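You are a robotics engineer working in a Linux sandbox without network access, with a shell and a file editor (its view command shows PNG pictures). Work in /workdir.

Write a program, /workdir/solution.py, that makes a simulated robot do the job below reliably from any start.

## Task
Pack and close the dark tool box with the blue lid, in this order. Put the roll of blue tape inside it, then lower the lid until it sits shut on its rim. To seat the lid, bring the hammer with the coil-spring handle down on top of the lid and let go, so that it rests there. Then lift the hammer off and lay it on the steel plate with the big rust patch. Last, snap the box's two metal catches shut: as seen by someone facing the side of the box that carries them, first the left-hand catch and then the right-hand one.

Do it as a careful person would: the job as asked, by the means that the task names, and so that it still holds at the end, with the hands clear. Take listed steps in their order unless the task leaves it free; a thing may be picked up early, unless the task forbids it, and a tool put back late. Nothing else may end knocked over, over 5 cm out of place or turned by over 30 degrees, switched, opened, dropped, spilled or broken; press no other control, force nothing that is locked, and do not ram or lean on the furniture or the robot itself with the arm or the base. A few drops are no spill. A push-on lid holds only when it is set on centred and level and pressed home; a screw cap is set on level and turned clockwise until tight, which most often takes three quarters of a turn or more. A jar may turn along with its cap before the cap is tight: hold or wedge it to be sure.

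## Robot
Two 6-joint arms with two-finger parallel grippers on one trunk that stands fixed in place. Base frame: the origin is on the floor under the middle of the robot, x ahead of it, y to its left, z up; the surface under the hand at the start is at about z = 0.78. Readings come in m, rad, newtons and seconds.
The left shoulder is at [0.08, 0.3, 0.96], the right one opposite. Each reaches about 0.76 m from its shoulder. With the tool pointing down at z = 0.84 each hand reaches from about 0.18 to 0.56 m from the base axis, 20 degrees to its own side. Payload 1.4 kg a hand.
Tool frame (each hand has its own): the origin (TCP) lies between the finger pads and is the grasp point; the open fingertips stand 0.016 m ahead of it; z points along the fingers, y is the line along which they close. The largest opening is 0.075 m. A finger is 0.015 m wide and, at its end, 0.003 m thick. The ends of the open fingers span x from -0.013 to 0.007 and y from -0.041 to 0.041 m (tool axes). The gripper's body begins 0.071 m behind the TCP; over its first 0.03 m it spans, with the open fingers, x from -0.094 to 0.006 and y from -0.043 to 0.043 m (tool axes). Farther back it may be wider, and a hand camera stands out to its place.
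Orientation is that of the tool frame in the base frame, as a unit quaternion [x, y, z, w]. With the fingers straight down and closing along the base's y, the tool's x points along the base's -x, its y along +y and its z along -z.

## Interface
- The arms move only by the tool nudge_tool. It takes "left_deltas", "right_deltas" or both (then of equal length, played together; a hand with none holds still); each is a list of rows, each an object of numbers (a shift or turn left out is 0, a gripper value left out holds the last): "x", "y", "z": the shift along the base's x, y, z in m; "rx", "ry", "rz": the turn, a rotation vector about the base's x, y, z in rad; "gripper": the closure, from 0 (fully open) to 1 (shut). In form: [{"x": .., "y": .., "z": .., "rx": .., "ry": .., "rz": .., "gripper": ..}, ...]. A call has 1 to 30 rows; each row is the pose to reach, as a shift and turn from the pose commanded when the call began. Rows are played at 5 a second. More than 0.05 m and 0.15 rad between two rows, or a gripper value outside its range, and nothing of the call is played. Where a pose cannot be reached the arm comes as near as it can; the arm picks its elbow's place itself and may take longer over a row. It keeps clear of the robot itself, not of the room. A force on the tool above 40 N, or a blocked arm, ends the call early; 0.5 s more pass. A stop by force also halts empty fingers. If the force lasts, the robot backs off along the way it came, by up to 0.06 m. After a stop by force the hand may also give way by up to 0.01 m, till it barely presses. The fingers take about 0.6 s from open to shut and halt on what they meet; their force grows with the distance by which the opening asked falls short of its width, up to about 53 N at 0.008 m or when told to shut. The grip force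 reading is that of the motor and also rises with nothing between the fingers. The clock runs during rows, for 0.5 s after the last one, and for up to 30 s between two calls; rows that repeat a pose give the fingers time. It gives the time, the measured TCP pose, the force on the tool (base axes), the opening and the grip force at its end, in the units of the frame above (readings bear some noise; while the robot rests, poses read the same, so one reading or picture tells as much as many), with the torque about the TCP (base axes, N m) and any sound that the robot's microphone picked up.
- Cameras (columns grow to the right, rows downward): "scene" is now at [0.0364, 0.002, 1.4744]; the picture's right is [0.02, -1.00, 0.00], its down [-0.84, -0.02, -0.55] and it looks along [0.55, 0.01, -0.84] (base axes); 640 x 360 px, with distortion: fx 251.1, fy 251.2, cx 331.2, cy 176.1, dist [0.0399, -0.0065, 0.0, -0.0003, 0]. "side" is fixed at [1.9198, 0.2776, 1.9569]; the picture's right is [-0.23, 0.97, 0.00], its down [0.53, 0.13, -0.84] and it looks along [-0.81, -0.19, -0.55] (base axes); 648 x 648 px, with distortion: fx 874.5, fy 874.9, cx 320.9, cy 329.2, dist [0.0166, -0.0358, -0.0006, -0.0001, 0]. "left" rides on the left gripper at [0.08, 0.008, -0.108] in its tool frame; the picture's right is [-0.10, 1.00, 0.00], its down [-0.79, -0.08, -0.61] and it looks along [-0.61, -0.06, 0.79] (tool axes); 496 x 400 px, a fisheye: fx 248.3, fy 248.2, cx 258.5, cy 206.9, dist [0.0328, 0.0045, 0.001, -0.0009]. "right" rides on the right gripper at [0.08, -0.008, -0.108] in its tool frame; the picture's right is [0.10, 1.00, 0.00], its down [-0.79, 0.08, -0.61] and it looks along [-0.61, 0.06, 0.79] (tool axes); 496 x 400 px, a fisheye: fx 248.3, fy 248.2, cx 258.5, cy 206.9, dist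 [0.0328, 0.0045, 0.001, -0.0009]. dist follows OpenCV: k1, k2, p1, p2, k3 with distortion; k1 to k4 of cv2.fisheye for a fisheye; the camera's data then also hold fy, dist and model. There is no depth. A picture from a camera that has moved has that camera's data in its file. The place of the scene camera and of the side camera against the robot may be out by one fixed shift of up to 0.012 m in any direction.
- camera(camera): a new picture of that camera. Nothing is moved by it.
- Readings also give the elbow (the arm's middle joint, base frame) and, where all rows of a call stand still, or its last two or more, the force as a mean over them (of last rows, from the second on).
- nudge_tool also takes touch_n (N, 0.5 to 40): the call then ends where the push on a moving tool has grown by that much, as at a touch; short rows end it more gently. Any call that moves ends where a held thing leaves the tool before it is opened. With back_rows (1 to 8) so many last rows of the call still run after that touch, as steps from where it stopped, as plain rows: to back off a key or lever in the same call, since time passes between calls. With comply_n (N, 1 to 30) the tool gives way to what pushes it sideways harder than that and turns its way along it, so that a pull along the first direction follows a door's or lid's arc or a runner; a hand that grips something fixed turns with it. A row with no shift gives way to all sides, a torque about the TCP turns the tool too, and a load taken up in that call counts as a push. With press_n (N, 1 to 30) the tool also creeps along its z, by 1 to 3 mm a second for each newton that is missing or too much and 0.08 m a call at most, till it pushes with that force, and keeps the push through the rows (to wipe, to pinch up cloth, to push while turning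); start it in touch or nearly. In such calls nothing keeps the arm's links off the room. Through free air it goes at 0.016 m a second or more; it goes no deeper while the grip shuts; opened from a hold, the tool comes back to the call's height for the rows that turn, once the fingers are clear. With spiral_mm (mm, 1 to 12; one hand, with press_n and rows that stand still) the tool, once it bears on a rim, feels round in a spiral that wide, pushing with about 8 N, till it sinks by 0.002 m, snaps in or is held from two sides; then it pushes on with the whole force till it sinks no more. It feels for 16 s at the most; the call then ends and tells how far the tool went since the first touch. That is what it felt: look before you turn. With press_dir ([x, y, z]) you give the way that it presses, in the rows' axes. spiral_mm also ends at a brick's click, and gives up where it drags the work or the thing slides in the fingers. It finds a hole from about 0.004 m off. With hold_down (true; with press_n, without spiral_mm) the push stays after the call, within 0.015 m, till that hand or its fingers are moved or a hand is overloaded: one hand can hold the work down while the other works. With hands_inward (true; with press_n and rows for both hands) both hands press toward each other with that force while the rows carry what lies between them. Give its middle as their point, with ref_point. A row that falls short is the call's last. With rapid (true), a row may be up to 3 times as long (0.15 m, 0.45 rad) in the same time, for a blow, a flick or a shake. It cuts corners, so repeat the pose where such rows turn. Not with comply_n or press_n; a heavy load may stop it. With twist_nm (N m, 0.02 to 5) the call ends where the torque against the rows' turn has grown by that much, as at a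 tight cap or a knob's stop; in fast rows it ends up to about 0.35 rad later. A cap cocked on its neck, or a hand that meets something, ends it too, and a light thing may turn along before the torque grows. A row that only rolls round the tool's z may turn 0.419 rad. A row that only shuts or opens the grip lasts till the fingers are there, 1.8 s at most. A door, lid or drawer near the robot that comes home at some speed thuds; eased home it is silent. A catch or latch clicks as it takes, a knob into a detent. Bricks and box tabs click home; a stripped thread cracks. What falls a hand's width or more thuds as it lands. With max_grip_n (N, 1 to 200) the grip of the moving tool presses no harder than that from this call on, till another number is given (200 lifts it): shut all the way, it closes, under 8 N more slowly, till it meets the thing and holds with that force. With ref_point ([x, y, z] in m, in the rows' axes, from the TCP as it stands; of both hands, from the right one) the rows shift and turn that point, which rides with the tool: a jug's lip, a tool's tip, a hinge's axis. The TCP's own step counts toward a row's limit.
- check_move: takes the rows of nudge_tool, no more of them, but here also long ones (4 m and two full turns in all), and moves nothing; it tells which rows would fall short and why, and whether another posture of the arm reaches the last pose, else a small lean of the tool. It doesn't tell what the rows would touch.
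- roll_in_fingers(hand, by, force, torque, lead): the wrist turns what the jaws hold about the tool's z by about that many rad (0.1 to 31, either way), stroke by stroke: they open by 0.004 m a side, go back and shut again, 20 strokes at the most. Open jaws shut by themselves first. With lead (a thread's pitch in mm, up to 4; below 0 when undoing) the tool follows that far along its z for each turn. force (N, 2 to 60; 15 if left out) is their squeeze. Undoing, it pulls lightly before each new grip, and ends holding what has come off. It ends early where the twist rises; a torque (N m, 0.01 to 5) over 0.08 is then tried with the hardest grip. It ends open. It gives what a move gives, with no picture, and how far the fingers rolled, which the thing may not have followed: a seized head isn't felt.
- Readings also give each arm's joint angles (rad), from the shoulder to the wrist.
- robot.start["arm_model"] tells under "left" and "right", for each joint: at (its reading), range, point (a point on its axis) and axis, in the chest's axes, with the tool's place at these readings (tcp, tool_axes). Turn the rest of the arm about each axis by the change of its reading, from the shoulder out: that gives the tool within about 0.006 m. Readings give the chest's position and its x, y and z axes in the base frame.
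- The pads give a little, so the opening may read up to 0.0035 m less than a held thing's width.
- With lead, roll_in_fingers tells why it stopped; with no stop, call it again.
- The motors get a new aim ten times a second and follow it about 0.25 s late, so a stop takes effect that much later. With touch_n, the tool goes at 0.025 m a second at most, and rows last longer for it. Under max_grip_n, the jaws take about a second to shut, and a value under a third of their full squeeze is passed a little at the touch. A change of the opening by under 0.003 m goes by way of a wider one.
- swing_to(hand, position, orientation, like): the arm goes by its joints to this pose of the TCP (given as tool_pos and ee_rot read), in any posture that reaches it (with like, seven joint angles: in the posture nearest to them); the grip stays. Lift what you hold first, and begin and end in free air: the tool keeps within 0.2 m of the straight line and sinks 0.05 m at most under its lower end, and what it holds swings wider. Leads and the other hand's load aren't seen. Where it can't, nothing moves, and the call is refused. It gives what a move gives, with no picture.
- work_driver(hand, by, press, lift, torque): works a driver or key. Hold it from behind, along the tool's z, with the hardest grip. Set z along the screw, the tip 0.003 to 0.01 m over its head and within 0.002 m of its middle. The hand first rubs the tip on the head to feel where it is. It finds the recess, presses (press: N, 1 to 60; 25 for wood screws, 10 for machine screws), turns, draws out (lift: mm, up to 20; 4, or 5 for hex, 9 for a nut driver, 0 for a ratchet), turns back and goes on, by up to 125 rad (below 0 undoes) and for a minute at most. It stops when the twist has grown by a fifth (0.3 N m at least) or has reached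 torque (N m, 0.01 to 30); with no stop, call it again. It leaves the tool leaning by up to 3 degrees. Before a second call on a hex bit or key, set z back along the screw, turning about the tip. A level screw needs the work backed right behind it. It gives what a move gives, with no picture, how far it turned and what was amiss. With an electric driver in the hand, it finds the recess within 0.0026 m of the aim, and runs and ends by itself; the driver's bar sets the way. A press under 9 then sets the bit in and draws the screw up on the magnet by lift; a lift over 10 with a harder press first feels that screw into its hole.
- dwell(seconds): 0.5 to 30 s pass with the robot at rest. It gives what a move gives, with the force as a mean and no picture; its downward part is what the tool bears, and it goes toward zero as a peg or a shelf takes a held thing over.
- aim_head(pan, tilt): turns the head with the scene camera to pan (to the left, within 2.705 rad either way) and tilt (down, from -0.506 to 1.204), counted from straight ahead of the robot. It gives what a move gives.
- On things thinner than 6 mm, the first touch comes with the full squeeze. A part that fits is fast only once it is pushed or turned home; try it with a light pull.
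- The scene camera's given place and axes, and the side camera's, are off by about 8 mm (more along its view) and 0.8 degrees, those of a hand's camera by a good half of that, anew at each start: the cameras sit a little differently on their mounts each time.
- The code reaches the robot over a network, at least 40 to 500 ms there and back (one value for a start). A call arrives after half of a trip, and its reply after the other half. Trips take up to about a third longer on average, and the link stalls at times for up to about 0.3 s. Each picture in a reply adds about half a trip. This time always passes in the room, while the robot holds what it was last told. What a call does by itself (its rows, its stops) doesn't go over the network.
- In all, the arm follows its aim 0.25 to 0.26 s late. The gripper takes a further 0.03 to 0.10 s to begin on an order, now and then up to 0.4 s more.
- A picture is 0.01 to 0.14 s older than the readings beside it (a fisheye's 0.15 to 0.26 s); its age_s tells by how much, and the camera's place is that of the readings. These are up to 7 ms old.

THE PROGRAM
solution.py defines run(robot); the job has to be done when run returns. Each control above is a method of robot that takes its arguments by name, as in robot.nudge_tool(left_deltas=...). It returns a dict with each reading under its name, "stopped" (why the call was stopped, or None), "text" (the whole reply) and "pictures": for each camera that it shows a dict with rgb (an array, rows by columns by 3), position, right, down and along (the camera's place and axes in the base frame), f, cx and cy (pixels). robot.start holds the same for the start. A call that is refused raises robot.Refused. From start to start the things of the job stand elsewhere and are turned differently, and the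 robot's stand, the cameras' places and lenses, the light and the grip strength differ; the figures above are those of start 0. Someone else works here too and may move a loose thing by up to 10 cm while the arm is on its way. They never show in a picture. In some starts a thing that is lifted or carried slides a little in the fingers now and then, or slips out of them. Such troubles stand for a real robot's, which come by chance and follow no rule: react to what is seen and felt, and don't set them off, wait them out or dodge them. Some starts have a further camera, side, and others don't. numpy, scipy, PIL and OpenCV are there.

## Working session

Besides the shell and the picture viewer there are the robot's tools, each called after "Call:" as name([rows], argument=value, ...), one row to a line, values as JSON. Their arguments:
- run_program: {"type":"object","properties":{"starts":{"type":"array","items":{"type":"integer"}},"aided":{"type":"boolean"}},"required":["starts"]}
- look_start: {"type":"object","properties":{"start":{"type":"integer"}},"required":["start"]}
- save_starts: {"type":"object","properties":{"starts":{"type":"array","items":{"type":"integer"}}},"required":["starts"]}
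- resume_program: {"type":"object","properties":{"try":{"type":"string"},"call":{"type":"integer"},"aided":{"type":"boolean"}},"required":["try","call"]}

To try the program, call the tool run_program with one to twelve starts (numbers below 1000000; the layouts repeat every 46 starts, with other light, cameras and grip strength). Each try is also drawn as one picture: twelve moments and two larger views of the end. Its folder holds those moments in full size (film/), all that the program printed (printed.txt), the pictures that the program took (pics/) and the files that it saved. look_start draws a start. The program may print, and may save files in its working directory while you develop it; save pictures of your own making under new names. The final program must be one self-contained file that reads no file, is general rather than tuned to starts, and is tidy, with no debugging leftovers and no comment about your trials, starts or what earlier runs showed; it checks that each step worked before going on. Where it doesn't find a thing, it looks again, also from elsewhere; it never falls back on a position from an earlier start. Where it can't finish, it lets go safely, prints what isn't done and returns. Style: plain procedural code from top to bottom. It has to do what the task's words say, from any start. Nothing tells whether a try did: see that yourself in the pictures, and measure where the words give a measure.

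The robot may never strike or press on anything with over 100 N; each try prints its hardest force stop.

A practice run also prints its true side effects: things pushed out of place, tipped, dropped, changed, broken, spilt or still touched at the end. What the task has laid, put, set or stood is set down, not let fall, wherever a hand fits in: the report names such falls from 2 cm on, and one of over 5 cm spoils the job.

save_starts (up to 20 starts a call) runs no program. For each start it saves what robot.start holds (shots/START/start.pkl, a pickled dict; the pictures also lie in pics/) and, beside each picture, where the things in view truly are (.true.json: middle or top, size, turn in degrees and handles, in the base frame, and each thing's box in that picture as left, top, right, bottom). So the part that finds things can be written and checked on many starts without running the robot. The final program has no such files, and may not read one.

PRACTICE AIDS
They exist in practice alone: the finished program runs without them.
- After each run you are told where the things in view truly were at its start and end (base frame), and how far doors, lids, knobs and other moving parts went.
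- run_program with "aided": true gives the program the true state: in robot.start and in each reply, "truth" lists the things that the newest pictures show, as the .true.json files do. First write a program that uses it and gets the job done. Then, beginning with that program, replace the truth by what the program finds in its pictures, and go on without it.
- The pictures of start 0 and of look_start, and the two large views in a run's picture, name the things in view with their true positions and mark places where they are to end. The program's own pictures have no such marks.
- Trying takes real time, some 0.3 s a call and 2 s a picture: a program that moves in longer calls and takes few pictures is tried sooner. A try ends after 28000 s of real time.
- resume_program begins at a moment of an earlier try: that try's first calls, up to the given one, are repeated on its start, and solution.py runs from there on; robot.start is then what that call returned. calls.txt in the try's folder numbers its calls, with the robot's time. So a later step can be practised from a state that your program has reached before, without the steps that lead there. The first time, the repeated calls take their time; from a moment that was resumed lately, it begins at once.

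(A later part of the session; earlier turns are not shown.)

```bash
cd /workdir; cat dev/src/10_head.py dev/src/20_arm.py dev/src/30_pictures.py
```

```text
"""Pack the tool box, shut its lid, seat the lid with the hammer, lay the hammer on the rusty plate, snap the catches.

A thing's pose is (x, y, z, yaw) in the base frame, z being the height of what it stands on. The box's own x runs along
its length, away from the robot, and its y points to the side with the catches. All that is known of the room is kept
in one dict, `w`.
"""
import itertools
from collections import namedtuple
from functools import partial

import cv2
import numpy as np
from scipy.spatial import ConvexHull
from scipy.spatial.transform import Rotation

# The things of the job, in m and rad.
BENCH = 0.78
CLUTTER_TOP = BENCH + 0.05
BOX_HALF = np.array([0.199, 0.102])
BOX_HEIGHT = 0.123
BOX_FLOOR = 0.004
HINGE = np.array([0.0, -0.106, 0.124])
LID_OPEN, LID_AJAR = np.radians([105, 84])
LID_HEIGHT, LID_BEVEL = 0.054, 0.006
BAR = np.array([0.0, 0.106, 0.069])               # middle of the lid's carrying bar, from the hinge
BAR_HALF = np.array([0.07, 0.011])
LIP, LIP_HALF = np.array([0.0, 0.213, 0.008]), np.array([0.035, 0.006, 0.004])      # on the lid's front, from the hinge
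CATCH_PIVOTS = {"left": np.array([0.112, 0.111, 0.102]), "right": np.array([-0.112, 0.111, 0.102])}
CATCH_WIDTH = 0.04
TAPE_OUTER, TAPE_CORE, TAPE_INNER, TAPE_HEIGHT = 0.056, 0.041, 0.038, 0.025
HEAD_AT, HEAD_HALF, HEAD_RADIUS = 0.133, 0.066, 0.009    # along the hammer from its middle, towards the head
COIL_FROM, COIL_TO, COIL_RADIUS = -0.142, -0.008, 0.0145
SHAFT_RADIUS, SHAFT_HEIGHT, HAMMER_SLOPE = 0.0042, 0.012, 0.03
BALANCE_AT = 0.036
PLATE_HALF, PLATE_HEIGHT = np.array([0.08, 0.06]), 0.008

# The robot.
HANDS = ("left", "right")
ARM_ROOT = {"left": np.array([0.06, 0.3, 0.96]), "right": np.array([0.06, -0.3, 0.96])}
STAND, STAND_HALF = np.array([0.04, 0, 0.85]), np.array([0.12, 0.42, 0.042])
ROOT_OFFSET, UPPER_ARM, FOREARM, FOREARM_KINK, WRIST_LINK, PALM, CRANK = 0.02, 0.264, 0.2523, 0.24, 0.074, 0.1663, 0.044
JOINT_LOW = np.array([-2.5, -1.53, 0.0, -1.536, -1.53, -2.06])
JOINT_HIGH = np.array([2.5, 2.05, 3.05, 1.536, 1.53, 2.06])
PARKED = {"left": np.array([0.95, -0.25, 1.9, 1.05, 0, 0]), "right": np.array([-0.95, -0.25, 1.9, 1.05, 0, 0])}
FULL_OPENING = 0.075
HAND_BIAS = 0.006                                 # how much farther across the bench a hand reads than it is
FINGERTIP = 0.016
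CAMERA = np.array([0.087, 0, -0.117])
HOLD_LOW, HOLD_HIGH = [-1, -0.3, -0.6, 0.005], [1, 0.85, 0.6, 0.07]
STANDOFF = 0.06
OPENING = {"tape": 0.05, "hammer": 0.04}          # of the fingers on their way to a thing
THICKNESS = {"tape": 0.018, "hammer": 0.009}      # as the fingers read it
CATCH_STROKE = np.array([[0, 28, -30], [0, 28, 6], [0, 23, 18], [0, 13, 26], [0, 0, 30]]) / 1000     # from its pivot
TURNING_SPOT = np.array([-0.17, 0.104, 0.06])     # pushed in here, by its near corner, the box turns about its far end
FINGER_CORNERS = [(0.005, 0.001, 0.016), (-0.01, 0.001, 0.016), (0.005, 0.0, -0.07), (0.005, 0.026, -0.066),
                  (-0.09, 0.0, -0.066), (-0.09, 0.024, -0.066)]

X, Y, Z = np.eye(3)
DOWN = np.diag([-1.0, 1.0, -1.0])                 # the tool with its fingers down and its camera towards -x
RANDOM = np.random.default_rng(0)

# How a hand takes a thing to a place: its hold on the thing where it lies, and where it is set down.
Plan = namedtuple("Plan", "cost hand hold place final_hold")


class Unfinished(Exception):
    """A step can't be done."""


# ---------------------------------------------------------------- geometry

def turn(axis, angle):
    """Rotation matrices about one axis of the frame (0, 1 or 2), for any shape of angle."""
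    angle = np.asarray(angle, float)
    i, j = (axis + 1) % 3, (axis + 2) % 3
    rot = np.zeros(angle.shape + (3, 3))
    rot[..., axis, axis] = 1
    rot[..., i, i] = rot[..., j, j] = np.cos(angle)
    rot[..., j, i] = np.sin(angle)
    rot[..., i, j] = -np.sin(angle)
    return rot


def apply(rot, vector):
    return np.einsum("...ij,...j->...i", rot, vector)


def to_base(pose, point):
    """A point of a thing's own frame, in the base frame."""
    return pose[..., :3] + apply(turn(2, pose[..., 3]), point)


def within(pose, place):
    """A pose given in a thing's own frame, in the base frame."""
    return np.concatenate([to_base(pose, place[..., :3]), pose[3] + place[..., 3:]], -1)


def to_own(pose, point):
    return apply(turn(2, -pose[..., 3]), point - pose[..., :3])


def on_lid(angle, point):
    """A point of the lid (counted from the hinge), in the box's frame."""
    return HINGE + apply(turn(0, angle), point)


def length(vector):
    return np.sqrt(np.einsum("...i,...i->...", vector, vector))


def unit(vector):
    return vector / (length(vector)[..., None] + 1e-12)


def excess(value):
    return np.maximum(value, 0)


def wrap(angle):
    return (angle + np.pi) % (2 * np.pi) - np.pi


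def stack(*parts):
    return np.stack(np.broadcast_arrays(*parts), -1).astype(float)


def ring(radius, height, count=24):
    angle = np.linspace(0, 2 * np.pi, count, endpoint=False)
    return stack(radius * np.cos(angle), radius * np.sin(angle), height)


def minimise(cost, low, high, size=60, rounds=40, first=600, guess=None):
    """Differential evolution within bounds; cost maps rows of parameters to their costs. Gives the best row and cost."""
    low, high = np.asarray(low, float), np.asarray(high, float)
    rows = RANDOM.uniform(low, high, (first, len(low)))
    if guess is not None:
        rows[0] = np.clip(guess, low, high)
    costs = np.concatenate([cost(rows[i:i + 300]) for i in range(0, first, 300)])
    keep = np.argsort(costs)[:size]
    rows, costs = rows[keep], costs[keep]
    for _ in range(rounds):
        leaders = np.argsort(costs)[RANDOM.integers(0, max(size // 6, 2), size)]
        step = RANDOM.uniform(0.35, 0.85, (size, 1))
        trial = rows + step * (rows[leaders] - rows + rows[RANDOM.permutation(size)] - rows[RANDOM.permutation(size)])
        trial = np.clip(np.where(RANDOM.random(rows.shape) < 0.9, trial, rows), low, high)
        new = cost(trial)
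        better = new < costs
        rows[better], costs[better] = trial[better], new[better]
    return rows[costs.argmin()], costs.min()


# ---------------------------------------------------------------- the arms

def arm_frames(hand, q):
    """Places of the joints and pose of the tool for joint angles q, which are counted alike for both arms."""
    out = stack(np.cos(q[..., 0]), np.sin(q[..., 0]), 0)
    side = stack(-np.sin(q[..., 0]), np.cos(q[..., 0]), 0)

    def heading(angle):
        return np.sin(angle)[..., None] * out + np.cos(angle)[..., None] * Z

    pitch = np.cumsum(q[..., 1:4], -1)
    shoulder = ARM_ROOT[hand] + ROOT_OFFSET * out
    elbow = shoulder + UPPER_ARM * heading(pitch[..., 0])
    knuckle = elbow + FOREARM * heading(pitch[..., 1] - FOREARM_KINK)
    wrist = knuckle + WRIST_LINK * heading(pitch[..., 2])
    outer = heading(pitch[..., 2] - np.pi / 2)
    along = np.cos(q[..., 4:5]) * heading(pitch[..., 2]) + np.sin(q[..., 4:5]) * side
    rot = np.stack([-outer, np.cross(outer, along), along], -1) @ turn(2, q[..., 5])
    tcp = wrist + apply(rot, np.array([CRANK, 0, PALM]))
    return {"shoulder": shoulder, "elbow": elbow, "crest": elbow + 0.06 * heading(pitch[..., 1] - np.pi / 2),
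            "knuckle": knuckle, "wrist": wrist, "motor": wrist + 0.065 * outer, "tcp": tcp, "rot": rot}


def joint_angles(hand, tcp, rot):
    """Joint angles for poses of the tool, and the reach that the arm has to spare there (below 0: too far)."""
    wrist = tcp - apply(rot, np.array([CRANK, 0, PALM])) - ARM_ROOT[hand]
    swing = np.arctan2(wrist[..., 1], wrist[..., 0])
    local = turn(2, -swing) @ rot
    yaw = np.arcsin(np.clip(local[..., 1, 2], -1, 1))
    pitch = np.arctan2(local[..., 0, 2], local[..., 2, 2]) % (2 * np.pi)
    inner = stack(np.cos(pitch), 0, -np.sin(pitch))
    roll = np.arctan2(-np.sum(local[..., 1] * inner, -1), np.sum(local[..., 0] * inner, -1))
    out = np.hypot(wrist[..., 0], wrist[..., 1]) - ROOT_OFFSET - WRIST_LINK * np.sin(pitch)
    up = wrist[..., 2] - WRIST_LINK * np.cos(pitch)
    span = np.hypot(out, up)
    bend = np.arccos(np.clip((span ** 2 - UPPER_ARM ** 2 - FOREARM ** 2) / (2 * UPPER_ARM * FOREARM), -1, 1))
    lift = np.arctan2(out, up) - np.arctan2(FOREARM * np.sin(bend), UPPER_ARM + FOREARM * np.cos(bend))
    elbow = bend + FOREARM_KINK
    return stack(swing, lift, elbow, pitch - lift - elbow, yaw, roll), UPPER_ARM + FOREARM - span


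def finger_balls(opening):
    """The two fingers as balls (x, y, z, radius) in the tool's frame."""
    one = np.array([[-0.003, 0.001, 0.009, 0.007], [-0.008, 0.002, -0.007, 0.010], [-0.004, 0.006, -0.03, 0.011],
                    [-0.028, 0.003, -0.028, 0.009], [-0.005, 0.011, -0.058, 0.013], [-0.033, 0.011, -0.056, 0.013],
                    [-0.058, 0.010, -0.058, 0.012], [-0.086, 0.011, -0.067, 0.012]]) + [0, opening / 2, 0, 0]
    return np.vstack([one, one * [1, -1, 1, 1]])


def tool_balls(opening):
    """Fingers, the gripper's body, and the camera on its stalk."""
    plate = [[x, y, -0.086, 0.017] for x in (-0.008, -0.044, -0.08) for y in (-0.029, 0.029)]
    barrel = [[-CRANK, 0, -0.115, 0.031], [-CRANK, 0, -0.148, 0.031], [-0.086, 0, -0.112, 0.02]]
    camera = [[0.087, 0, -0.117, 0.022], [0.05, 0, -0.12, 0.012], [0.015, 0, -0.12, 0.012]]
    return np.vstack([finger_balls(opening), plate, barrel, camera])


def arm_balls(hand, q, balls):
    """Centres and radii of the whole arm as balls: first those that ride with the tool, then the links."""
    f = arm_frames(hand, q)
    tool = f["tcp"][..., None, :] + balls[:, :3] @ np.swapaxes(f["rot"], -1, -2)
    links = [f["wrist"], f["motor"], f["knuckle"], f["elbow"], f["crest"]]
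    links += [f["crest"] + k * (f["knuckle"] - f["crest"]) for k in (0.2, 0.4, 0.6, 0.8)]
    links += [f["shoulder"] + k * (f["elbow"] - f["shoulder"]) for k in (0.4, 0.6, 0.8)]
    radii = np.r_[balls[:, 3], 0.038, 0.046, 0.042, 0.046, [0.04] * 8]
    return np.concatenate([tool, np.stack(links, -2)], -2), radii


def hammer_line():
    """Five points each along the hammer's coil, shaft and head."""
    return np.r_[stack(np.linspace(COIL_FROM, COIL_TO - 0.02, 5), 0, SHAFT_HEIGHT),
                 stack(np.linspace(COIL_TO - 0.01, HEAD_AT, 5), 0, SHAFT_HEIGHT),
                 stack(HEAD_AT, np.linspace(-HEAD_HALF, HEAD_HALF, 5), HEAD_RADIUS)]


def load_balls(w, hand):
    """What a hand holds, as groups of balls in its tool's frame."""
    if w["held"] is None or w["held"][0] != hand:
        return []
    _, name, (point, rot) = w["held"]
    if name == "tape":
        groups = [(ring(0.045, TAPE_HEIGHT / 2, 10), 0.02)]
    else:
        groups = zip(np.split(hammer_line(), [5, 10]), (COIL_RADIUS + 0.003, SHAFT_RADIUS + 0.003, HEAD_RADIUS + 0.005))
    return [np.c_[(own - point) @ rot, np.full(len(own), radius)] for own, radius in groups]


def tool_pose(w, hand):
    reading = w["reading"]
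    return np.array(reading[hand + "_tool_pos"]), Rotation.from_quat(reading[hand + "_ee_rot"]).as_matrix()


def joints_now(w, hand):
    swing, lift, _, elbow, pitch, yaw, roll = w["reading"][hand + "_joint angles"]
    mirror = -1 if hand == "left" else 1
    return np.array([mirror * swing, lift, elbow, pitch, mirror * (np.pi / 2 - yaw), mirror * roll])


def opening_now(w, hand):
    return w["reading"][hand + "_width"]


# ---------------------------------------------------------------- pictures

def project(pic, points):
    """Pixels of points in the base frame; what lies too far off the axis is put outside the picture."""
    local = (points - pic["position"]) @ pic["axes"]
    x, y, z = local[..., 0], local[..., 1], local[..., 2]
    k, off = pic["dist"], np.hypot(x, y) + 1e-9
    if pic["model"] == "fisheye":
        angle = np.minimum(np.arctan2(off, z), 1.7)
        sq = angle * angle
        radius = angle * (1 + sq * (k[0] + sq * (k[1] + sq * (k[2] + sq * k[3]))))
    else:
        slope = np.minimum(off / np.maximum(z, 1e-6), 2.6)
        sq = slope * slope
        radius = slope * (1 + sq * (k[0] + sq * (k[1] + sq * k[4])))
    return np.stack([pic["cx"] + pic["f"] * radius * x / off, pic["cy"] + pic["fy"] * radius * y / off], -1)


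def sample(image, pixels):
    """Values of an image at pixels of any shape; 0 outside."""
    grid = pixels.reshape(-1, pixels.shape[-2], 2).astype(np.float32)
    return cv2.remap(image, grid, None, cv2.INTER_LINEAR).reshape(pixels.shape[:-1] + image.shape[2:])


def cover(pic, mask, centres, radii):
    """Blank the hull of some balls out of a mask."""
    ray = unit(centres - pic["position"])
    across = unit(np.cross(ray, pic["axes"][:, 1] + 0.01))
    angle = np.linspace(0, 2 * np.pi, 10, endpoint=False)[:, None, None]
    rim = centres + radii[:, None] * (np.cos(angle) * across + np.sin(angle) * np.cross(ray, across))
    ahead = ray @ pic["axes"][:, 2] > 0.1
    if ahead.any():
        cv2.fillConvexPoly(mask, cv2.convexHull(project(pic, rim[:, ahead]).reshape(-1, 2).astype(np.int32)), 0)


def prepare(w, name, pic):
    """Add to a picture its cues (brightness, blueness, redness, roughness) and the mask of what the robot leaves free."""
    pic = dict(pic, name=name, axes=np.stack([pic["right"], pic["down"], pic["along"]], -1))
    if name in HANDS:
        pic["pivot"] = tool_pose(w, name)[0]
    else:
        pic["pivot"] = pic["position"] = pic["position"] + w["head shift"]
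        pic["axes"] = pic["axes"] @ Rotation.from_rotvec(w["head turn"]).as_matrix()
    rgb = pic["rgb"].astype(np.float32)
    free = np.full(rgb.shape[:2], 1, np.uint8)
    if pic["model"] == "fisheye":
        rows, cols = np.indices(free.shape)
        free[np.hypot(cols - pic["cx"], rows - pic["cy"]) > 1.06 * pic["f"]] = 0
    for hand in HANDS:
        centres, radii = arm_balls(hand, joints_now(w, hand), tool_balls(opening_now(w, hand)))
        tcp, rot = tool_pose(w, hand)
        for balls in load_balls(w, hand):
            cover(pic, free, tcp + balls[:, :3] @ rot.T, balls[:, 3])
        if hand == name:
            half = opening_now(w, hand) / 2
            finger = np.array([[x, half + y, z] for x, y, z in FINGER_CORNERS])
            body = np.array([[x, y, z] for x in (0.006, -0.09) for y in (-0.046, 0.046) for z in (-0.064, -0.16)])
            for part in (finger, finger * [1, -1, 1], body):
                cover(pic, free, tcp + part @ rot.T, np.full(len(part), 0.0045))
        else:
            for group in (range(25), range(25, 28), [23, 28, 29, 30], [30, 31, 32, 33], [31, 37, 38, 39]):
                cover(pic, free, centres[group], radii[group] + 0.008)
    if name == "scene":
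        cover(pic, free, STAND + STAND_HALF * np.array(list(itertools.product((-1, 1), repeat=3))), np.full(8, 0.015))
    red, green, blue = np.log(cv2.GaussianBlur(rgb, (0, 0), 0.8) + 6).transpose(2, 0, 1)
    bright = np.log(rgb.mean(2) + 6)
    smooth = cv2.GaussianBlur(bright, (0, 0), 3) if name in HANDS else cv2.medianBlur(bright, 5)
    rough = cv2.GaussianBlur(np.abs(bright - smooth), (0, 0), 2 if name in HANDS else 1.2)
    pic["cues"] = np.dstack([bright, blue - red, red - green, rough])
    pic["free"] = free.astype(np.float32)
    return pic


def look(w, name):
    return prepare(w, name, w["robot"].camera(camera=name)["pictures"][name])


def slab(half, rings, corner):
    """Vertices of a rounded rectangular solid; rings lists (height, inset)."""
    angles = np.radians(np.arange(0, 360, 90)[:, None] + [0, 45, 90])
    signs = np.array([[1, 1], [-1, 1], [-1, -1], [1, -1]])[:, None]
    return np.vstack([np.c_[(signs * (half - inset - corner) + corner * stack(np.cos(angles), np.sin(angles)))
                            .reshape(-1, 2), np.full(12, height)] for height, inset in rings])


def hidden(eye, points, vertices):
    """Which points lie behind a convex solid, seen from the eye."""
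    planes = ConvexHull(vertices).equations
    start = planes[:, :3] @ eye + planes[:, 3] + 0.001
    rate = (points - eye) @ planes[:, :3].T
    cross = -start / np.where(np.abs(rate) < 1e-9, 1e-9, rate)
    enter = np.where(rate < 0, cross, 0).max(-1)
    leave = np.where(rate >= 0, cross, 1).min(-1)
    return enter < np.minimum(leave, 0.99)


def contrast(bright=0.0, blue=0.0, red=0.0, rough=0.0, reverse=-1.0):
    """How the cues should rise across an edge, going outward, and how much a fall counts as an edge too."""
    return np.array([bright, blue, red, rough, reverse])


def strew(eye, starts, ends, middle, expected, step):
    """Points along lines, a set angle apart from the eye. Rows: point, outward direction, expected contrast."""
    rows = [np.zeros((0, 11))]
    for a, b in zip(starts, ends):
        outward = unit(np.cross(a - eye, b - eye))
        outward = outward * np.sign(outward @ (a - middle))
        count = round(length(unit(a - eye) - unit(b - eye)) / step)
        points = a + (np.arange(count)[:, None] + 0.5) / max(count, 1) * (b - a)
        rows.append(np.c_[points, np.tile(np.r_[outward, expected], (count, 1))])
    return np.vstack(rows)


def outline(eye, vertices, expected, step):
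    """Edge rows round a convex solid as the eye sees it."""
    hull = ConvexHull(vertices)
    facing = hull.equations[:, :3] @ eye + hull.equations[:, 3] > 0
    face, corner = np.nonzero(facing[:, None] & ~facing[hull.neighbors])
    starts, ends = (vertices[hull.simplices[face, (corner + k) % 3]] for k in (1, 2))
    return strew(eye, starts, ends, vertices.mean(0), expected, step)


def visible(eye, edges, solids):
    for vertices in solids:
        edges = edges[~hidden(eye, edges[:, :3], vertices)]
    return edges


def place_in_view(pic, pose, points, change):
    """Pixels of a thing's points when its pose (x, y, yaw) and the camera's (height, turn) are changed."""
    rot = Rotation.from_rotvec(-change[:, 4:]).as_matrix()
    origin = pose[:3] + change[:, :3] * [1, 1, -1] - pic["pivot"]
    own = points @ np.swapaxes(rot @ turn(2, pose[3] + change[:, 3]), -1, -2)
    return project(pic, own + (apply(rot, origin) + pic["pivot"])[:, None])


def fit_edges(pic, pose, edges_of, shift, twist):
    """Fit a thing's edges to a picture, letting the camera be somewhat off too.

    shift and twist tell how well the pose is known. Gives the pose, its share of edges that are met, and the change.
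    From a hand's camera the pose is the one that the hand must aim for, so its height takes up the hand's own error.
    """
    lean = 0.045 if pic["name"] in HANDS else 0.01
    doubt = np.array([shift, shift, 0.006, twist, lean, lean, lean])
    change, reach, score = np.zeros(7), 2.5 * doubt, 0.0
    for blur in (7, 3.5, 1.4) if pic["name"] in HANDS else (4, 2, 1.1):
        seen = pose + change[:4] * [1, 1, -1, 1]
        eye = pic["pivot"] + Rotation.from_rotvec(change[4:]).apply(pic["position"] - pic["pivot"])
        edges = edges_of(to_own(seen, eye), 5 / pic["f"])
        if len(edges) < 25:
            return pose, 0.0, change
        here = place_in_view(pic, pose, edges[:, :3], change[None])[0]
        normal = unit(place_in_view(pic, pose, edges[:, :3] + 0.001 * edges[:, 3:6], change[None])[0] - here)
        keep = sample(pic["free"], here) > 0.9
        if keep.sum() < 25:
            return pose, 0.0, change
        edges, normal = edges[keep], normal[keep]
        weight = cv2.GaussianBlur(pic["free"], (0, 0), blur)[..., None] + 1e-3
        smooth = cv2.GaussianBlur(pic["cues"] * pic["free"][..., None], (0, 0), blur) / weight
        slopes = np.dstack([np.gradient(smooth, axis=1), np.gradient(smooth, axis=0)])
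        slopes = (slopes * 2.5 * blur * pic["free"][..., None]).astype(np.float32)
        mix = np.c_[normal[:, :1] * edges[:, 6:10], normal[:, 1:] * edges[:, 6:10]]

        def support(changes):
            step = np.einsum("nki,ki->nk", sample(slopes, place_in_view(pic, pose, edges[:, :3], changes)), mix)
            step = np.maximum(step, -edges[:, 10] * step)
            return step / np.sqrt(step * step + 0.3 ** 2)

        def cost(changes):
            return -support(changes).sum(-1) * 150 / max(len(edges), 100) + 0.5 * np.sum((changes / doubt) ** 2, -1)

        change = minimise(cost, change - reach, change + reach, 50, 40, guess=change)[0]
        reach = np.minimum(reach, [0.015, 0.015, 0.008, 0.06, 0.04, 0.04, 0.04])
        score = float(np.mean(support(change[None]) > 0.35))
    found = pose + change[:4] * [1, 1, -1 if pic["name"] in HANDS else 0, 1]
    return found, score, change
```

```bash
cd /workdir; cat dev/src/35_things.py dev/src/50_motion.py
```

```text
def from_above(pic, pose, radius, pitch):
    """The cues and the free mask in a level plane round a pose. Columns run along its x, rows along its y."""
    ticks = np.arange(-radius, radius, pitch)
    points = to_base(pose, stack(ticks[None], ticks[:, None], 0))
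    pixels = project(pic, points)
    return sample(pic["cues"], pixels), sample(pic["free"], pixels), points


def scan(pic, middle, radius, yaws, maps_of, judge, pitch=0.003):
    """Try each place within a radius of a point, and each yaw, for a flat thing. Gives the best pose and its rating.

    maps_of turns cues seen from above into maps. judge rates all places at once from the means of these maps over
    rectangles of the thing's own frame; a mean is NaN where too little of its rectangle is seen.
    """
    span = radius + 0.15
    cues, free, points = from_above(pic, np.r_[middle, 0], span, pitch)
    layers = np.dstack([maps_of(cues, free, pitch) * free[..., None], free]).astype(np.float32)
    size, rim = len(free), round(0.15 / pitch)
    offsets = (np.arange(rim, size - rim) - span / pitch) * pitch
    inside = np.hypot(offsets[None], offsets[:, None]) <= radius
    best = (np.r_[middle, 0], -1.0)
    for yaw in yaws:
        spin = cv2.getRotationMatrix2D((span / pitch, span / pitch), np.degrees(yaw), 1)
        sums = cv2.integral(cv2.warpAffine(layers, spin, (size, size)), sdepth=cv2.CV_32F).transpose(2, 0, 1)

        def mean(index, *rectangle):
            left, right, low, high = (np.round(np.array(rectangle) / pitch + 0.5).astype(int) + rim)
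            count = len(offsets)

            def total(table):
                band = table[high:high + count] - table[low:low + count]
                return band[:, right:right + count] - band[:, left:left + count]

            seen = total(sums[-1])
            return total(sums[index]) / np.where(seen > 0.4 * (right - left) * (high - low), seen, np.nan)

        rating = np.where(inside, np.nan_to_num(judge(mean), nan=-1), -1)
        row, column = np.unravel_index(rating.argmax(), rating.shape)
        if rating[row, column] > best[1]:
            best = (np.r_[to_base(np.r_[middle, yaw], stack(offsets[column], offsets[row], 0)), yaw], rating[row, column])
    return best


def against_surroundings(cues, free, pitch):
    """The cues less their median over some 7 cm."""
    filled = np.where(free[..., None] > 0.5, cues, np.median(cues[free > 0.5], 0) if free.max() > 0.5 else 0)
    coded = np.clip((filled - [2, -2, -2, 0]) * 60, 0, 255).astype(np.uint8)
    return (coded.astype(np.float32) - cv2.medianBlur(coded, 2 * round(0.035 / pitch) + 1)) / 60


def vote(value, scale):
    """From -1 to 1, and 0 where nothing is seen."""
    return np.nan_to_num(np.clip(value / scale, -1, 1))


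# ---------------------------------------------------------------- the box in a picture

# Lines in mm from a catch's pivot: the sides of its bright mounting plate, and the outline of its keeper on the lid.
CATCH_LINES = [([(-23, -5, 7), (-23, -5, 21)], contrast(bright=-1, reverse=0)),
               ([(23, -5, 7), (23, -5, 21)], contrast(bright=-1, reverse=0)),
               ([(-18, -1, 26), (-18, -1, 33), (18, -1, 33), (18, -1, 26)], contrast(blue=1, reverse=0))]


def body_solid():
    return slab(BOX_HALF, [(0.0, 0.003), (0.005, 0.0), (BOX_HEIGHT, 0.0)], 0.012)


def lid_solid(angle):
    rings = [(0.0, 0.0), (LID_HEIGHT - LID_BEVEL, 0.0), (LID_HEIGHT, LID_BEVEL)]
    return on_lid(angle, slab(BOX_HALF, rings, 0.012) + [0, -HINGE[1], 0])


def bar_solid(angle):
    return on_lid(angle, BAR + slab(BAR_HALF, [(-0.0045, 0.004), (0.0, 0.0), (0.0045, 0.004)], 0.002))


def box_edges(eye, step, lid):
    """The box's edges: its dark body against brighter things, its blue lid against less blue ones, the grey bar."""
    body, top = body_solid(), lid_solid(lid)
    bar = outline(eye, bar_solid(lid), contrast(blue=1, reverse=0), step / 2)
    parts = [visible(eye, outline(eye, body, contrast(bright=1, reverse=0.5), step), [top]),
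             visible(eye, outline(eye, top, contrast(blue=-1), step), [body]),
             visible(eye, outline(eye, top, contrast(bright=0.7, reverse=1), 2 * step), [body]),
             visible(eye, bar[np.abs(bar[:, 0]) < BAR_HALF[0] - 0.008], [body, top])]
    if lid < 0.1:
        rim = top[:12]
        seam = strew(eye, rim, np.roll(rim, 1, 0), top.mean(0), contrast(blue=-1), step)
        parts.append(visible(eye, seam, [top, body - [0, 0, 0.002]]))
        for pivot, (corners, expected) in itertools.product(CATCH_PIVOTS.values(), CATCH_LINES):
            line = pivot + np.array(corners) / 1000
            parts.append(visible(eye, strew(eye, line[:-1], line[1:], pivot + 0.022 * Z, expected, step / 3), [top, body]))
    return np.vstack(parts)


def fit_box(pic, pose, lid, shift=0.018):
    return fit_edges(pic, pose, partial(box_edges, lid=lid), shift, 0.04)


def bench_colour(pic):
    cues, free, _ = from_above(pic, np.array([0.55, 0, BENCH, 0]), 0.4, 0.01)
    seen = cues[free > 0.5] if free.max() > 0.5 else cues[0]
    return np.median(seen[seen[:, 0] >= np.percentile(seen[:, 0], 60)], 0)


def spot_box(pic, lid):
    """The pose of the box, with its lid at an angle, whose outlines hold the most of dark and of blue."""
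    small = cv2.resize(np.dstack([pic["cues"] - bench_colour(pic), pic["free"]]), None, None, 0.25, 0.25, cv2.INTER_AREA)
    bright, blue, _, _, free = small.transpose(2, 0, 1)
    like_lid = np.tanh((blue - 0.17) / 0.07) * free
    like_body = np.minimum(np.tanh((-bright - 0.5) / 0.15), np.tanh((0.2 - np.abs(blue - 0.06)) / 0.07)) * free
    worth = np.stack([0 * free, 0.6 * like_body, like_lid]).reshape(3, -1)
    cells, solids = np.arange(free.size), (body_solid()[12:], lid_solid(lid))

    def cost(rows):
        poses, costs = stack(rows[:, 0], rows[:, 1], BENCH, rows[:, 2])[:, None], []
        for shapes in zip(*((project(pic, to_base(poses, solid)) * 4 - 6).astype(np.int32) for solid in solids)):
            labels = np.zeros(free.shape, np.uint8)
            for label, shape in enumerate(shapes, 1):
                cv2.fillConvexPoly(labels, cv2.convexHull(shape), label, shift=4)
            costs.append(-worth[labels.ravel(), cells].sum())
        return np.array(costs)

    x, y, yaw = minimise(cost, [0.3, -0.5, -0.7], [0.85, 0.3, 0.7], 40, 30)[0]
    return np.array([x, y, BENCH, yaw])


def without_box(w, pic):
    """The picture with the box blanked out."""
    free = pic["free"].copy()
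    for solid in (body_solid(), lid_solid(w["lid"])):
        cover(pic, free, to_base(w["box"], solid), np.full(len(solid), 0.004))
    return dict(pic, free=free)


# ---------------------------------------------------------------- tape, hammer and plate in a picture

def tape_edges(eye, step):
    """The blue roll against the bench, and its blue top against its cardboard core."""
    roll, core = np.vstack([ring(TAPE_OUTER, 0), ring(TAPE_OUTER, TAPE_HEIGHT)]), ring(TAPE_CORE, TAPE_HEIGHT)
    return np.vstack([outline(eye, roll, contrast(blue=-1, reverse=0), step),
                      strew(eye, core, np.roll(core, 1, 0), core.mean(0), contrast(blue=1, reverse=0), step)])


def spot_tape(pic, middle, radius):
    """The roll: a blue ring round a middle that isn't blue, with little blue around."""
    def maps_of(cues, free, pitch):
        return cues[..., 1:2]

    def judge(mean):
        hole, votes = mean(0, -0.02, 0.02, -0.02, 0.02), []
        for x, y, _ in ring(1, 0, 12):
            def spot(at):
                return mean(0, at * x - 0.004, at * x + 0.004, at * y - 0.004, at * y + 0.004)
            blue = spot(0.049)
            votes.append(vote(np.minimum(blue - spot(0.029), blue - hole), 0.5) + vote(blue - spot(0.078), 0.5))
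        return np.mean(votes, 0) / 2

    pose, rating = scan(pic, middle + TAPE_HEIGHT * Z, radius, [0.0], maps_of, judge)
    return pose - [0, 0, TAPE_HEIGHT, 0], rating


def hammer_solids():
    """Shaft, coil and head."""
    def rod(stations, radii):
        return np.vstack([ring(radius, at, 10)[:, [2, 0, 1]] for at, radius in zip(stations, radii)])

    def lying(points):
        return points + (SHAFT_HEIGHT + (BALANCE_AT - points[:, :1]) * HAMMER_SLOPE) * Z

    head = rod(np.array([-1, -0.55, 0.55, 1]) * HEAD_HALF, np.array([0.25, 1, 1, 0.25]) * HEAD_RADIUS)[:, [1, 0, 2]]
    coil = rod(np.linspace(COIL_FROM, COIL_TO, 5), np.array([0.55, 0.9, 1, 0.9, 0.55]) * COIL_RADIUS)
    return lying(rod([COIL_TO, HEAD_AT], [SHAFT_RADIUS] * 2)), lying(coil), lying(head + HEAD_AT * X)


def hammer_edges(eye, step, on_box):
    """The hammer is less blue than the lid, but darker and bluer than the bench; its coil and head look rough."""
    shaft, coil, head = hammer_solids()
    steel = {"blue": 3} if on_box else {"bright": 0.7, "blue": -1.5}
    sides = outline(eye, shaft, contrast(**steel), step / 2)
    faint = {cue: rise / 3 for cue, rise in steel.items()}
    return np.vstack([visible(eye, sides[np.abs(sides[:, 3]) < 0.5], [coil, head]),
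                      outline(eye, coil, contrast(**faint, rough=-4), step),
                      visible(eye, outline(eye, head, contrast(**faint, rough=-3), step), [shaft])])


def spot_hammer(pic, middle, radius):
    """The hammer: a thin dark shaft, a thicker coil in line with it at one end, and a head across the other."""
    def maps_of(cues, free, pitch):
        apart = against_surroundings(cues, free, pitch)
        on_blue = cues[..., 1] - apart[..., 1] > 0.1
        odd = np.minimum(np.abs(apart[..., 0]) + 2 * np.abs(apart[..., 1]), 0.7)
        return np.dstack([-apart[..., 0] - 2.5 * apart[..., 1] * on_blue, odd, 3 * cues[..., 3]])

    def judge(mean):
        def stripe(index, start, end, half, gap):
            sides = np.fmax(mean(index, start, end, gap, gap + 0.008), mean(index, start, end, -gap - 0.008, -gap))
            return mean(index, start, end, -half, half) - sides

        shaft = sum(vote(stripe(0, at, at + 0.036, 0.004, 0.01), 0.4) for at in (0.002, 0.04, 0.078)) / 3
        coil = sum(vote(np.maximum(*(stripe(index, at, at + 0.04, 0.012, 0.02) for index in (1, 2))), 0.25)
                   for at in (-0.135, -0.095, -0.055)) / 3
        head = sum(vote(mean(1, 0.126, 0.14, at, at + 0.036)
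                        - np.fmax(mean(1, 0.1, 0.112, at, at + 0.036), mean(1, 0.146, 0.149, at, at + 0.036)), 0.25)
                   for at in (-0.05, 0.014)) / 2
        return (shaft + coil + head + np.minimum(np.minimum(shaft, coil), head)) / 4

    pose, rating = scan(pic, middle + SHAFT_HEIGHT * Z, radius, np.radians(np.arange(0, 360, 4)), maps_of, judge)
    return pose - [0, 0, SHAFT_HEIGHT, 0], rating


def plate_edges(eye, step):
    return outline(eye, slab(PLATE_HALF, [(0, 0), (PLATE_HEIGHT, 0)], 0.002), contrast(bright=1.5, reverse=0), step)


def spot_plate(pic, middle, radius):
    """The plate: a broad red-brown patch within a grey border."""
    def maps_of(cues, free, pitch):
        return np.dstack([cues[..., 2] - 0.5 * cues[..., 1], cues[..., 0]])

    def judge(mean):
        long, wide = PLATE_HALF
        borders = [(long - 0.012, long - 0.002, -wide, wide), (0.002 - long, 0.012 - long, -wide, wide),
                   (-long, long, wide - 0.01, wide - 0.002), (-long, long, 0.002 - wide, 0.01 - wide)]
        beyond = [(long + 0.003, long + 0.015, -wide, wide), (-long - 0.015, -long - 0.003, -wide, wide),
                  (-long, long, wide + 0.003, wide + 0.015), (-long, long, -wide - 0.015, -wide - 0.003)]
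        rust = [mean(0, x, x + 0.045, y, y + 0.03) for x in (-0.045, 0) for y in (-0.03, 0)]
        patch = np.mean([vote(part - mean(0, *border), 0.5) for part in rust for border in borders], 0)
        rim = np.mean([vote(mean(1, *outer) - mean(1, *inner), 0.5) for inner, outer in zip(borders, beyond)], 0)
        return 0.7 * patch + 0.3 * rim

    pose, rating = scan(pic, middle + PLATE_HEIGHT * Z, radius, np.radians(np.arange(0, 180, 7.5)), maps_of, judge, 0.004)
    return pose - [0, 0, PLATE_HEIGHT, 0], rating


def clutter_near(pic, pose, hammer):
    """A function that tells, for points near a pose, how much the bench there looks like some thing (from 0 to 1).

    The hammer doesn't count, and nor does what lies right at the pose.
    """
    pitch, radius = 0.003, 0.5
    cues, free, places = from_above(pic, pose + [0, 0, 0.012, 0], radius, pitch)
    odd = np.clip(np.abs(against_surroundings(cues, free, pitch)[..., 0]) / 0.3 - 1, 0, 1) * (free > 0.9)
    odd *= distance_to(hammer_blocks(hammer), places) > 0.02
    odd = cv2.dilate(cv2.GaussianBlur(odd.astype(np.float32), (0, 0), 3), np.ones((11, 11)))

    def clutter(points):
        own = to_own(pose, points)[..., :2]
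        return sample(odd, (own + radius) / pitch) * np.any(np.abs(own) > PLATE_HALF + 0.04, -1)

    return clutter

# ---------------------------------------------------------------- keeping clear

def block(pose, middle, half, rot=np.eye(3)):
    """An obstacle given in a thing's own frame, as (centre, axes, half size) in the base frame."""
    return to_base(pose, np.asarray(middle, float)), turn(2, pose[3]) @ rot, np.asarray(half, float)


def box_blocks(w, lid):
    """The box with its lid at an angle, hollow while it is open, and its catches."""
    pose, (long, wide), high = w["box"], BOX_HALF + 0.002, BOX_HEIGHT / 2
    if lid > 1.0:
        blocks = [block(pose, [side * (long - 0.002), 0, high], [0.002, wide, high]) for side in (-1, 1)]
        blocks += [block(pose, [0, side * (wide - 0.002), high], [long, 0.002, high]) for side in (-1, 1)]
    else:
        blocks = [block(pose, [0, 0, high], [long, wide, high])]
    blocks.append(block(pose, on_lid(lid, [0, 0.106, LID_HEIGHT / 2]), [long, wide, LID_HEIGHT / 2], turn(0, lid)))
    blocks.append(block(pose, on_lid(lid, BAR - [0, 0, 0.005]), [0.082, 0.01, 0.011], turn(0, lid)))
    blocks.append(block(pose, on_lid(lid, LIP), LIP_HALF, turn(0, lid)))
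    for side in w["open catches"]:
        blocks.append(block(pose, CATCH_PIVOTS[side] + [0, 0.021, -0.001], [CATCH_WIDTH / 2, 0.027, 0.006]))
    return blocks


def hammer_blocks(pose):
    return [block(pose, [0, 0, COIL_RADIUS], [0.142, COIL_RADIUS, COIL_RADIUS]),
            block(pose, [HEAD_AT, 0, HEAD_RADIUS], [HEAD_RADIUS, HEAD_HALF, HEAD_RADIUS])]


def obstacles(w, without=()):
    """All that the arms must keep clear of, but for the bench top."""
    blocks = [block(np.zeros(4), STAND, STAND_HALF), block(np.zeros(4), [-0.04, 0, 1.2], [0.03, 0.03, 0.35])]
    if w["box"] is None:
        blocks.append(block(np.zeros(4), [0.7, 0, BENCH], [0.4, 0.4, 0.33]))
    elif "box" not in without:
        blocks += box_blocks(w, w["lid"])
    if w["tape"] is not None and "tape" not in without:
        blocks.append(block(w["tape"], [0, 0, TAPE_HEIGHT / 2], [0.05, 0.05, TAPE_HEIGHT / 2]))
    if w["hammer"] is not None and "hammer" not in without:
        blocks += hammer_blocks(w["hammer"])
    return blocks


def distance_to(blocks, points):
    """Signed distance from points to the nearest block."""
    flat = np.ascontiguousarray(points.reshape(-1, 3).T, np.float32)
    nearest = np.full(flat.shape[1], 9, np.float32)
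    for centre, axes, half in blocks:
        out = np.abs(axes.T.astype(np.float32) @ flat - (centre @ axes).astype(np.float32)[:, None])
        out -= half.astype(np.float32)[:, None]
        beyond = excess(out)
        nearest = np.minimum(nearest, np.sqrt((beyond * beyond).sum(0)) + np.minimum(out.max(0), 0))
    return nearest.reshape(points.shape[:-1])


def room(w, hand, q):
    """The free distance round each ball of an arm and its load. The box, which is easily pushed, gets a wider berth."""
    centres, radii = arm_balls(hand, q, np.vstack([tool_balls(opening_now(w, hand)), *load_balls(w, hand)]))
    free = np.minimum(distance_to(obstacles(w, [w["held"] and w["held"][1]]), centres), centres[..., 2] - CLUTTER_TOP)
    if w["box"] is not None:
        free = np.minimum(free, distance_to(box_blocks(w, w["lid"]), centres) - 0.025)
    return free - radii


def joint_strain(q, slack=0.06):
    return np.sum(excess(JOINT_LOW + slack - q) + excess(q - JOINT_HIGH + slack), -1)


def awkwardness(hand, tcp, rot, balls, blocks, doubt=0.0):
    """About 0 where the arm takes a pose with reach and room to spare, and over 1 where that is in doubt.

    The nearer a part is to the fingertips, the better its place is known and the less room it needs. Height above the
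    bench is welcome too, for what else may lie there.
    """
    q, spare = joint_angles(hand, tcp, rot)
    centres, radii = arm_balls(hand, q, balls)
    height = centres[..., 2] - BENCH - radii
    free = np.minimum(distance_to(blocks, centres) - radii - doubt, height)
    back = np.r_[length(balls[:, :3]), np.full(12, 0.17)]
    lacking = np.max(np.clip(0.2 * back - 0.012, -0.01, 0.022) * np.where(back < 0.16, 0.8, 1) - free, -1)
    body = back > 0.06
    return (100 * excess(lacking) + 12 * joint_strain(q) + 100 * excess(0.012 - spare)
            + 0.3 * np.exp(-excess(free[..., body].min(-1)) / 0.02) + 0.3 * np.exp(-excess(height[..., body].min(-1)) / 0.03)
            + 0.3 * np.exp(-excess(spare) / 0.02))


def plan_path(w, hand, start, goal):
    """A smooth way in joint angles that stays clear of the obstacles and above the clutter on the bench."""
    t = (1 - np.cos(np.linspace(0, np.pi, 28)))[:, None] / 2
    ends = room(w, hand, np.array([start, goal]))

    def curve(bends, t):
        first, second = bends[:, None, :6], bends[:, None, 6:]
        return start + t * (goal - start) + 6.75 * t * (1 - t) * ((1 - t) * first + t * second)

    def lack(q):
        tcp = arm_frames(hand, q)["tcp"]
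        wanted = np.minimum(ends[0] - 0.003 + 0.25 * length(tcp - tcp[:, :1])[..., None],
                            ends[1] - 0.003 + 0.25 * length(tcp - tcp[:, -1:])[..., None])
        short = np.minimum(wanted, 0.03) - room(w, hand, q)
        allowed = np.maximum(joint_strain(start, 0.03), joint_strain(goal, 0.03))
        straight = excess(min(start[2], goal[2], 0.5) - q[..., 2])
        return excess(short.max(-1)) + 0.1 * (excess(joint_strain(q, 0.03) - allowed) + straight)

    def cost(bends):
        q = curve(bends, t)
        short = lack(q)
        return length(np.diff(q, axis=1) * [2, 2, 1.5, 1, 1, 0.7]).sum(-1) + 200 * short.max(-1) + 15 * short.sum(-1)

    bends = np.zeros(12)
    for width in (0.45, 1.0):
        if lack(curve(bends[None], t)).max() > (0.002 if width < 1 else 0.008):
            bends = minimise(cost, np.full(12, -width), np.full(12, width), 50, 50, 300, guess=bends)[0]
    if lack(curve(bends[None], t)).max() > 0.03:
        raise Unfinished("no clear way for the %s hand" % hand)
    return curve(bends[None], np.linspace(0, 1, 120)[:, None])[0]


# ---------------------------------------------------------------- moving

def nudge(w, hand, rows, **options):
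    w["reading"] = w["robot"].nudge_tool(**{hand + "_deltas": rows}, **options)
    w["heard"] += w["reading"].get("heard") or ""
    if w["reading"]["stopped"]:
        raise Unfinished("the %s hand was stopped: %s" % (hand, w["reading"]["stopped"]))


def follow(w, hand, tcps, rots, speed):
    """Play a path of tool poses that begins where the hand is, easing in and out."""
    turns = Rotation.from_matrix(rots[1:] @ np.swapaxes(rots[:-1], 1, 2))
    pace = np.maximum(length(np.diff(tcps, axis=0)) / (speed / 5), turns.magnitude() / min(speed * 0.6 + 0.02, 0.125))
    ticks = np.r_[0, np.cumsum(pace + 1e-9)]
    steps = np.ones(int(ticks[-1]) + 3)
    steps[[0, -1]] = 0.4
    where = np.interp(np.cumsum(steps) / steps.sum() * ticks[-1], ticks, np.arange(len(ticks)))
    index = np.minimum(where.astype(int), len(tcps) - 2)
    part = (where - index)[:, None]
    points = tcps[index] + part * (tcps[index + 1] - tcps[index])
    poses = Rotation.from_rotvec(part * turns[index].as_rotvec()) * Rotation.from_matrix(rots[index])
    origin, facing = tcps[0], Rotation.from_matrix(rots[0])
    for chunk in np.array_split(np.arange(len(points)), (len(points) + 29) // 30):
        deltas = np.c_[points[chunk] - origin, (poses[chunk] * facing.inv()).as_rotvec()]
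        nudge(w, hand, [dict(zip(("x", "y", "z", "rx", "ry", "rz"), row)) for row in deltas.tolist()])
        origin, facing = points[chunk[-1]], poses[chunk[-1]]


def slide(w, hand, tcp, rot, speed=0.1, tolerance=1.0):
    """Move the tool in a straight line. Its soft joints fall short, so it is sent on till it is within a tolerance."""
    for _ in range(3):
        here, facing = tool_pose(w, hand)
        follow(w, hand, np.array([here, tcp]), np.array([facing, rot]), speed)
        if length(tool_pose(w, hand)[0] - tcp) < tolerance:
            break


def press(w, hand, force, seconds):
    """Creep down for a time, with no more than a force. Gives the tool's height then."""
    nudge(w, hand, [{}] * round(5 * seconds), press_n=force, press_dir=[0, 0, -1])
    return tool_pose(w, hand)[0][2]


def touch_down(w, hand, force, expected):
    """Sink until the tool bears on something. Tells whether that is about at the expected height."""
    height = press(w, hand, force, 1.6)
    while height > expected - 0.03:
        before, height = height, press(w, hand, force, 1.0)
        if before - height < 0.002:
            break
    return abs(height - expected) < 0.027


def grip(w, hand, opening, force=200):
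    """Move the fingers to an opening and give the one that they reach."""
    nudge(w, hand, [{"gripper": float(np.clip(1 - opening / FULL_OPENING, 0, 1))}], max_grip_n=force)
    return opening_now(w, hand)


def travel(w, hand, goal):
    """Take an arm, and what it holds, to joint angles by a clear way."""
    path = plan_path(w, hand, joints_now(w, hand), np.clip(goal, JOINT_LOW + 0.02, JOINT_HIGH - 0.02))
    frames = arm_frames(hand, path)
    follow(w, hand, frames["tcp"], frames["rot"], 0.22)


def parked(w, hand):
    return np.abs(joints_now(w, hand) - PARKED[hand]).max() < 0.25


def park(w, *hands):
    """Draw arms back to their own sides, high above the bench and out of the head camera's way."""
    for hand in hands:
        if not parked(w, hand):
            travel(w, hand, PARKED[hand])


def go(w, hand, tcp, rot):
    """Take one hand to a pose, with the other out of its way."""
    park(w, *(other for other in HANDS if other != hand))
    travel(w, hand, joint_angles(hand, tcp, rot)[0])
```

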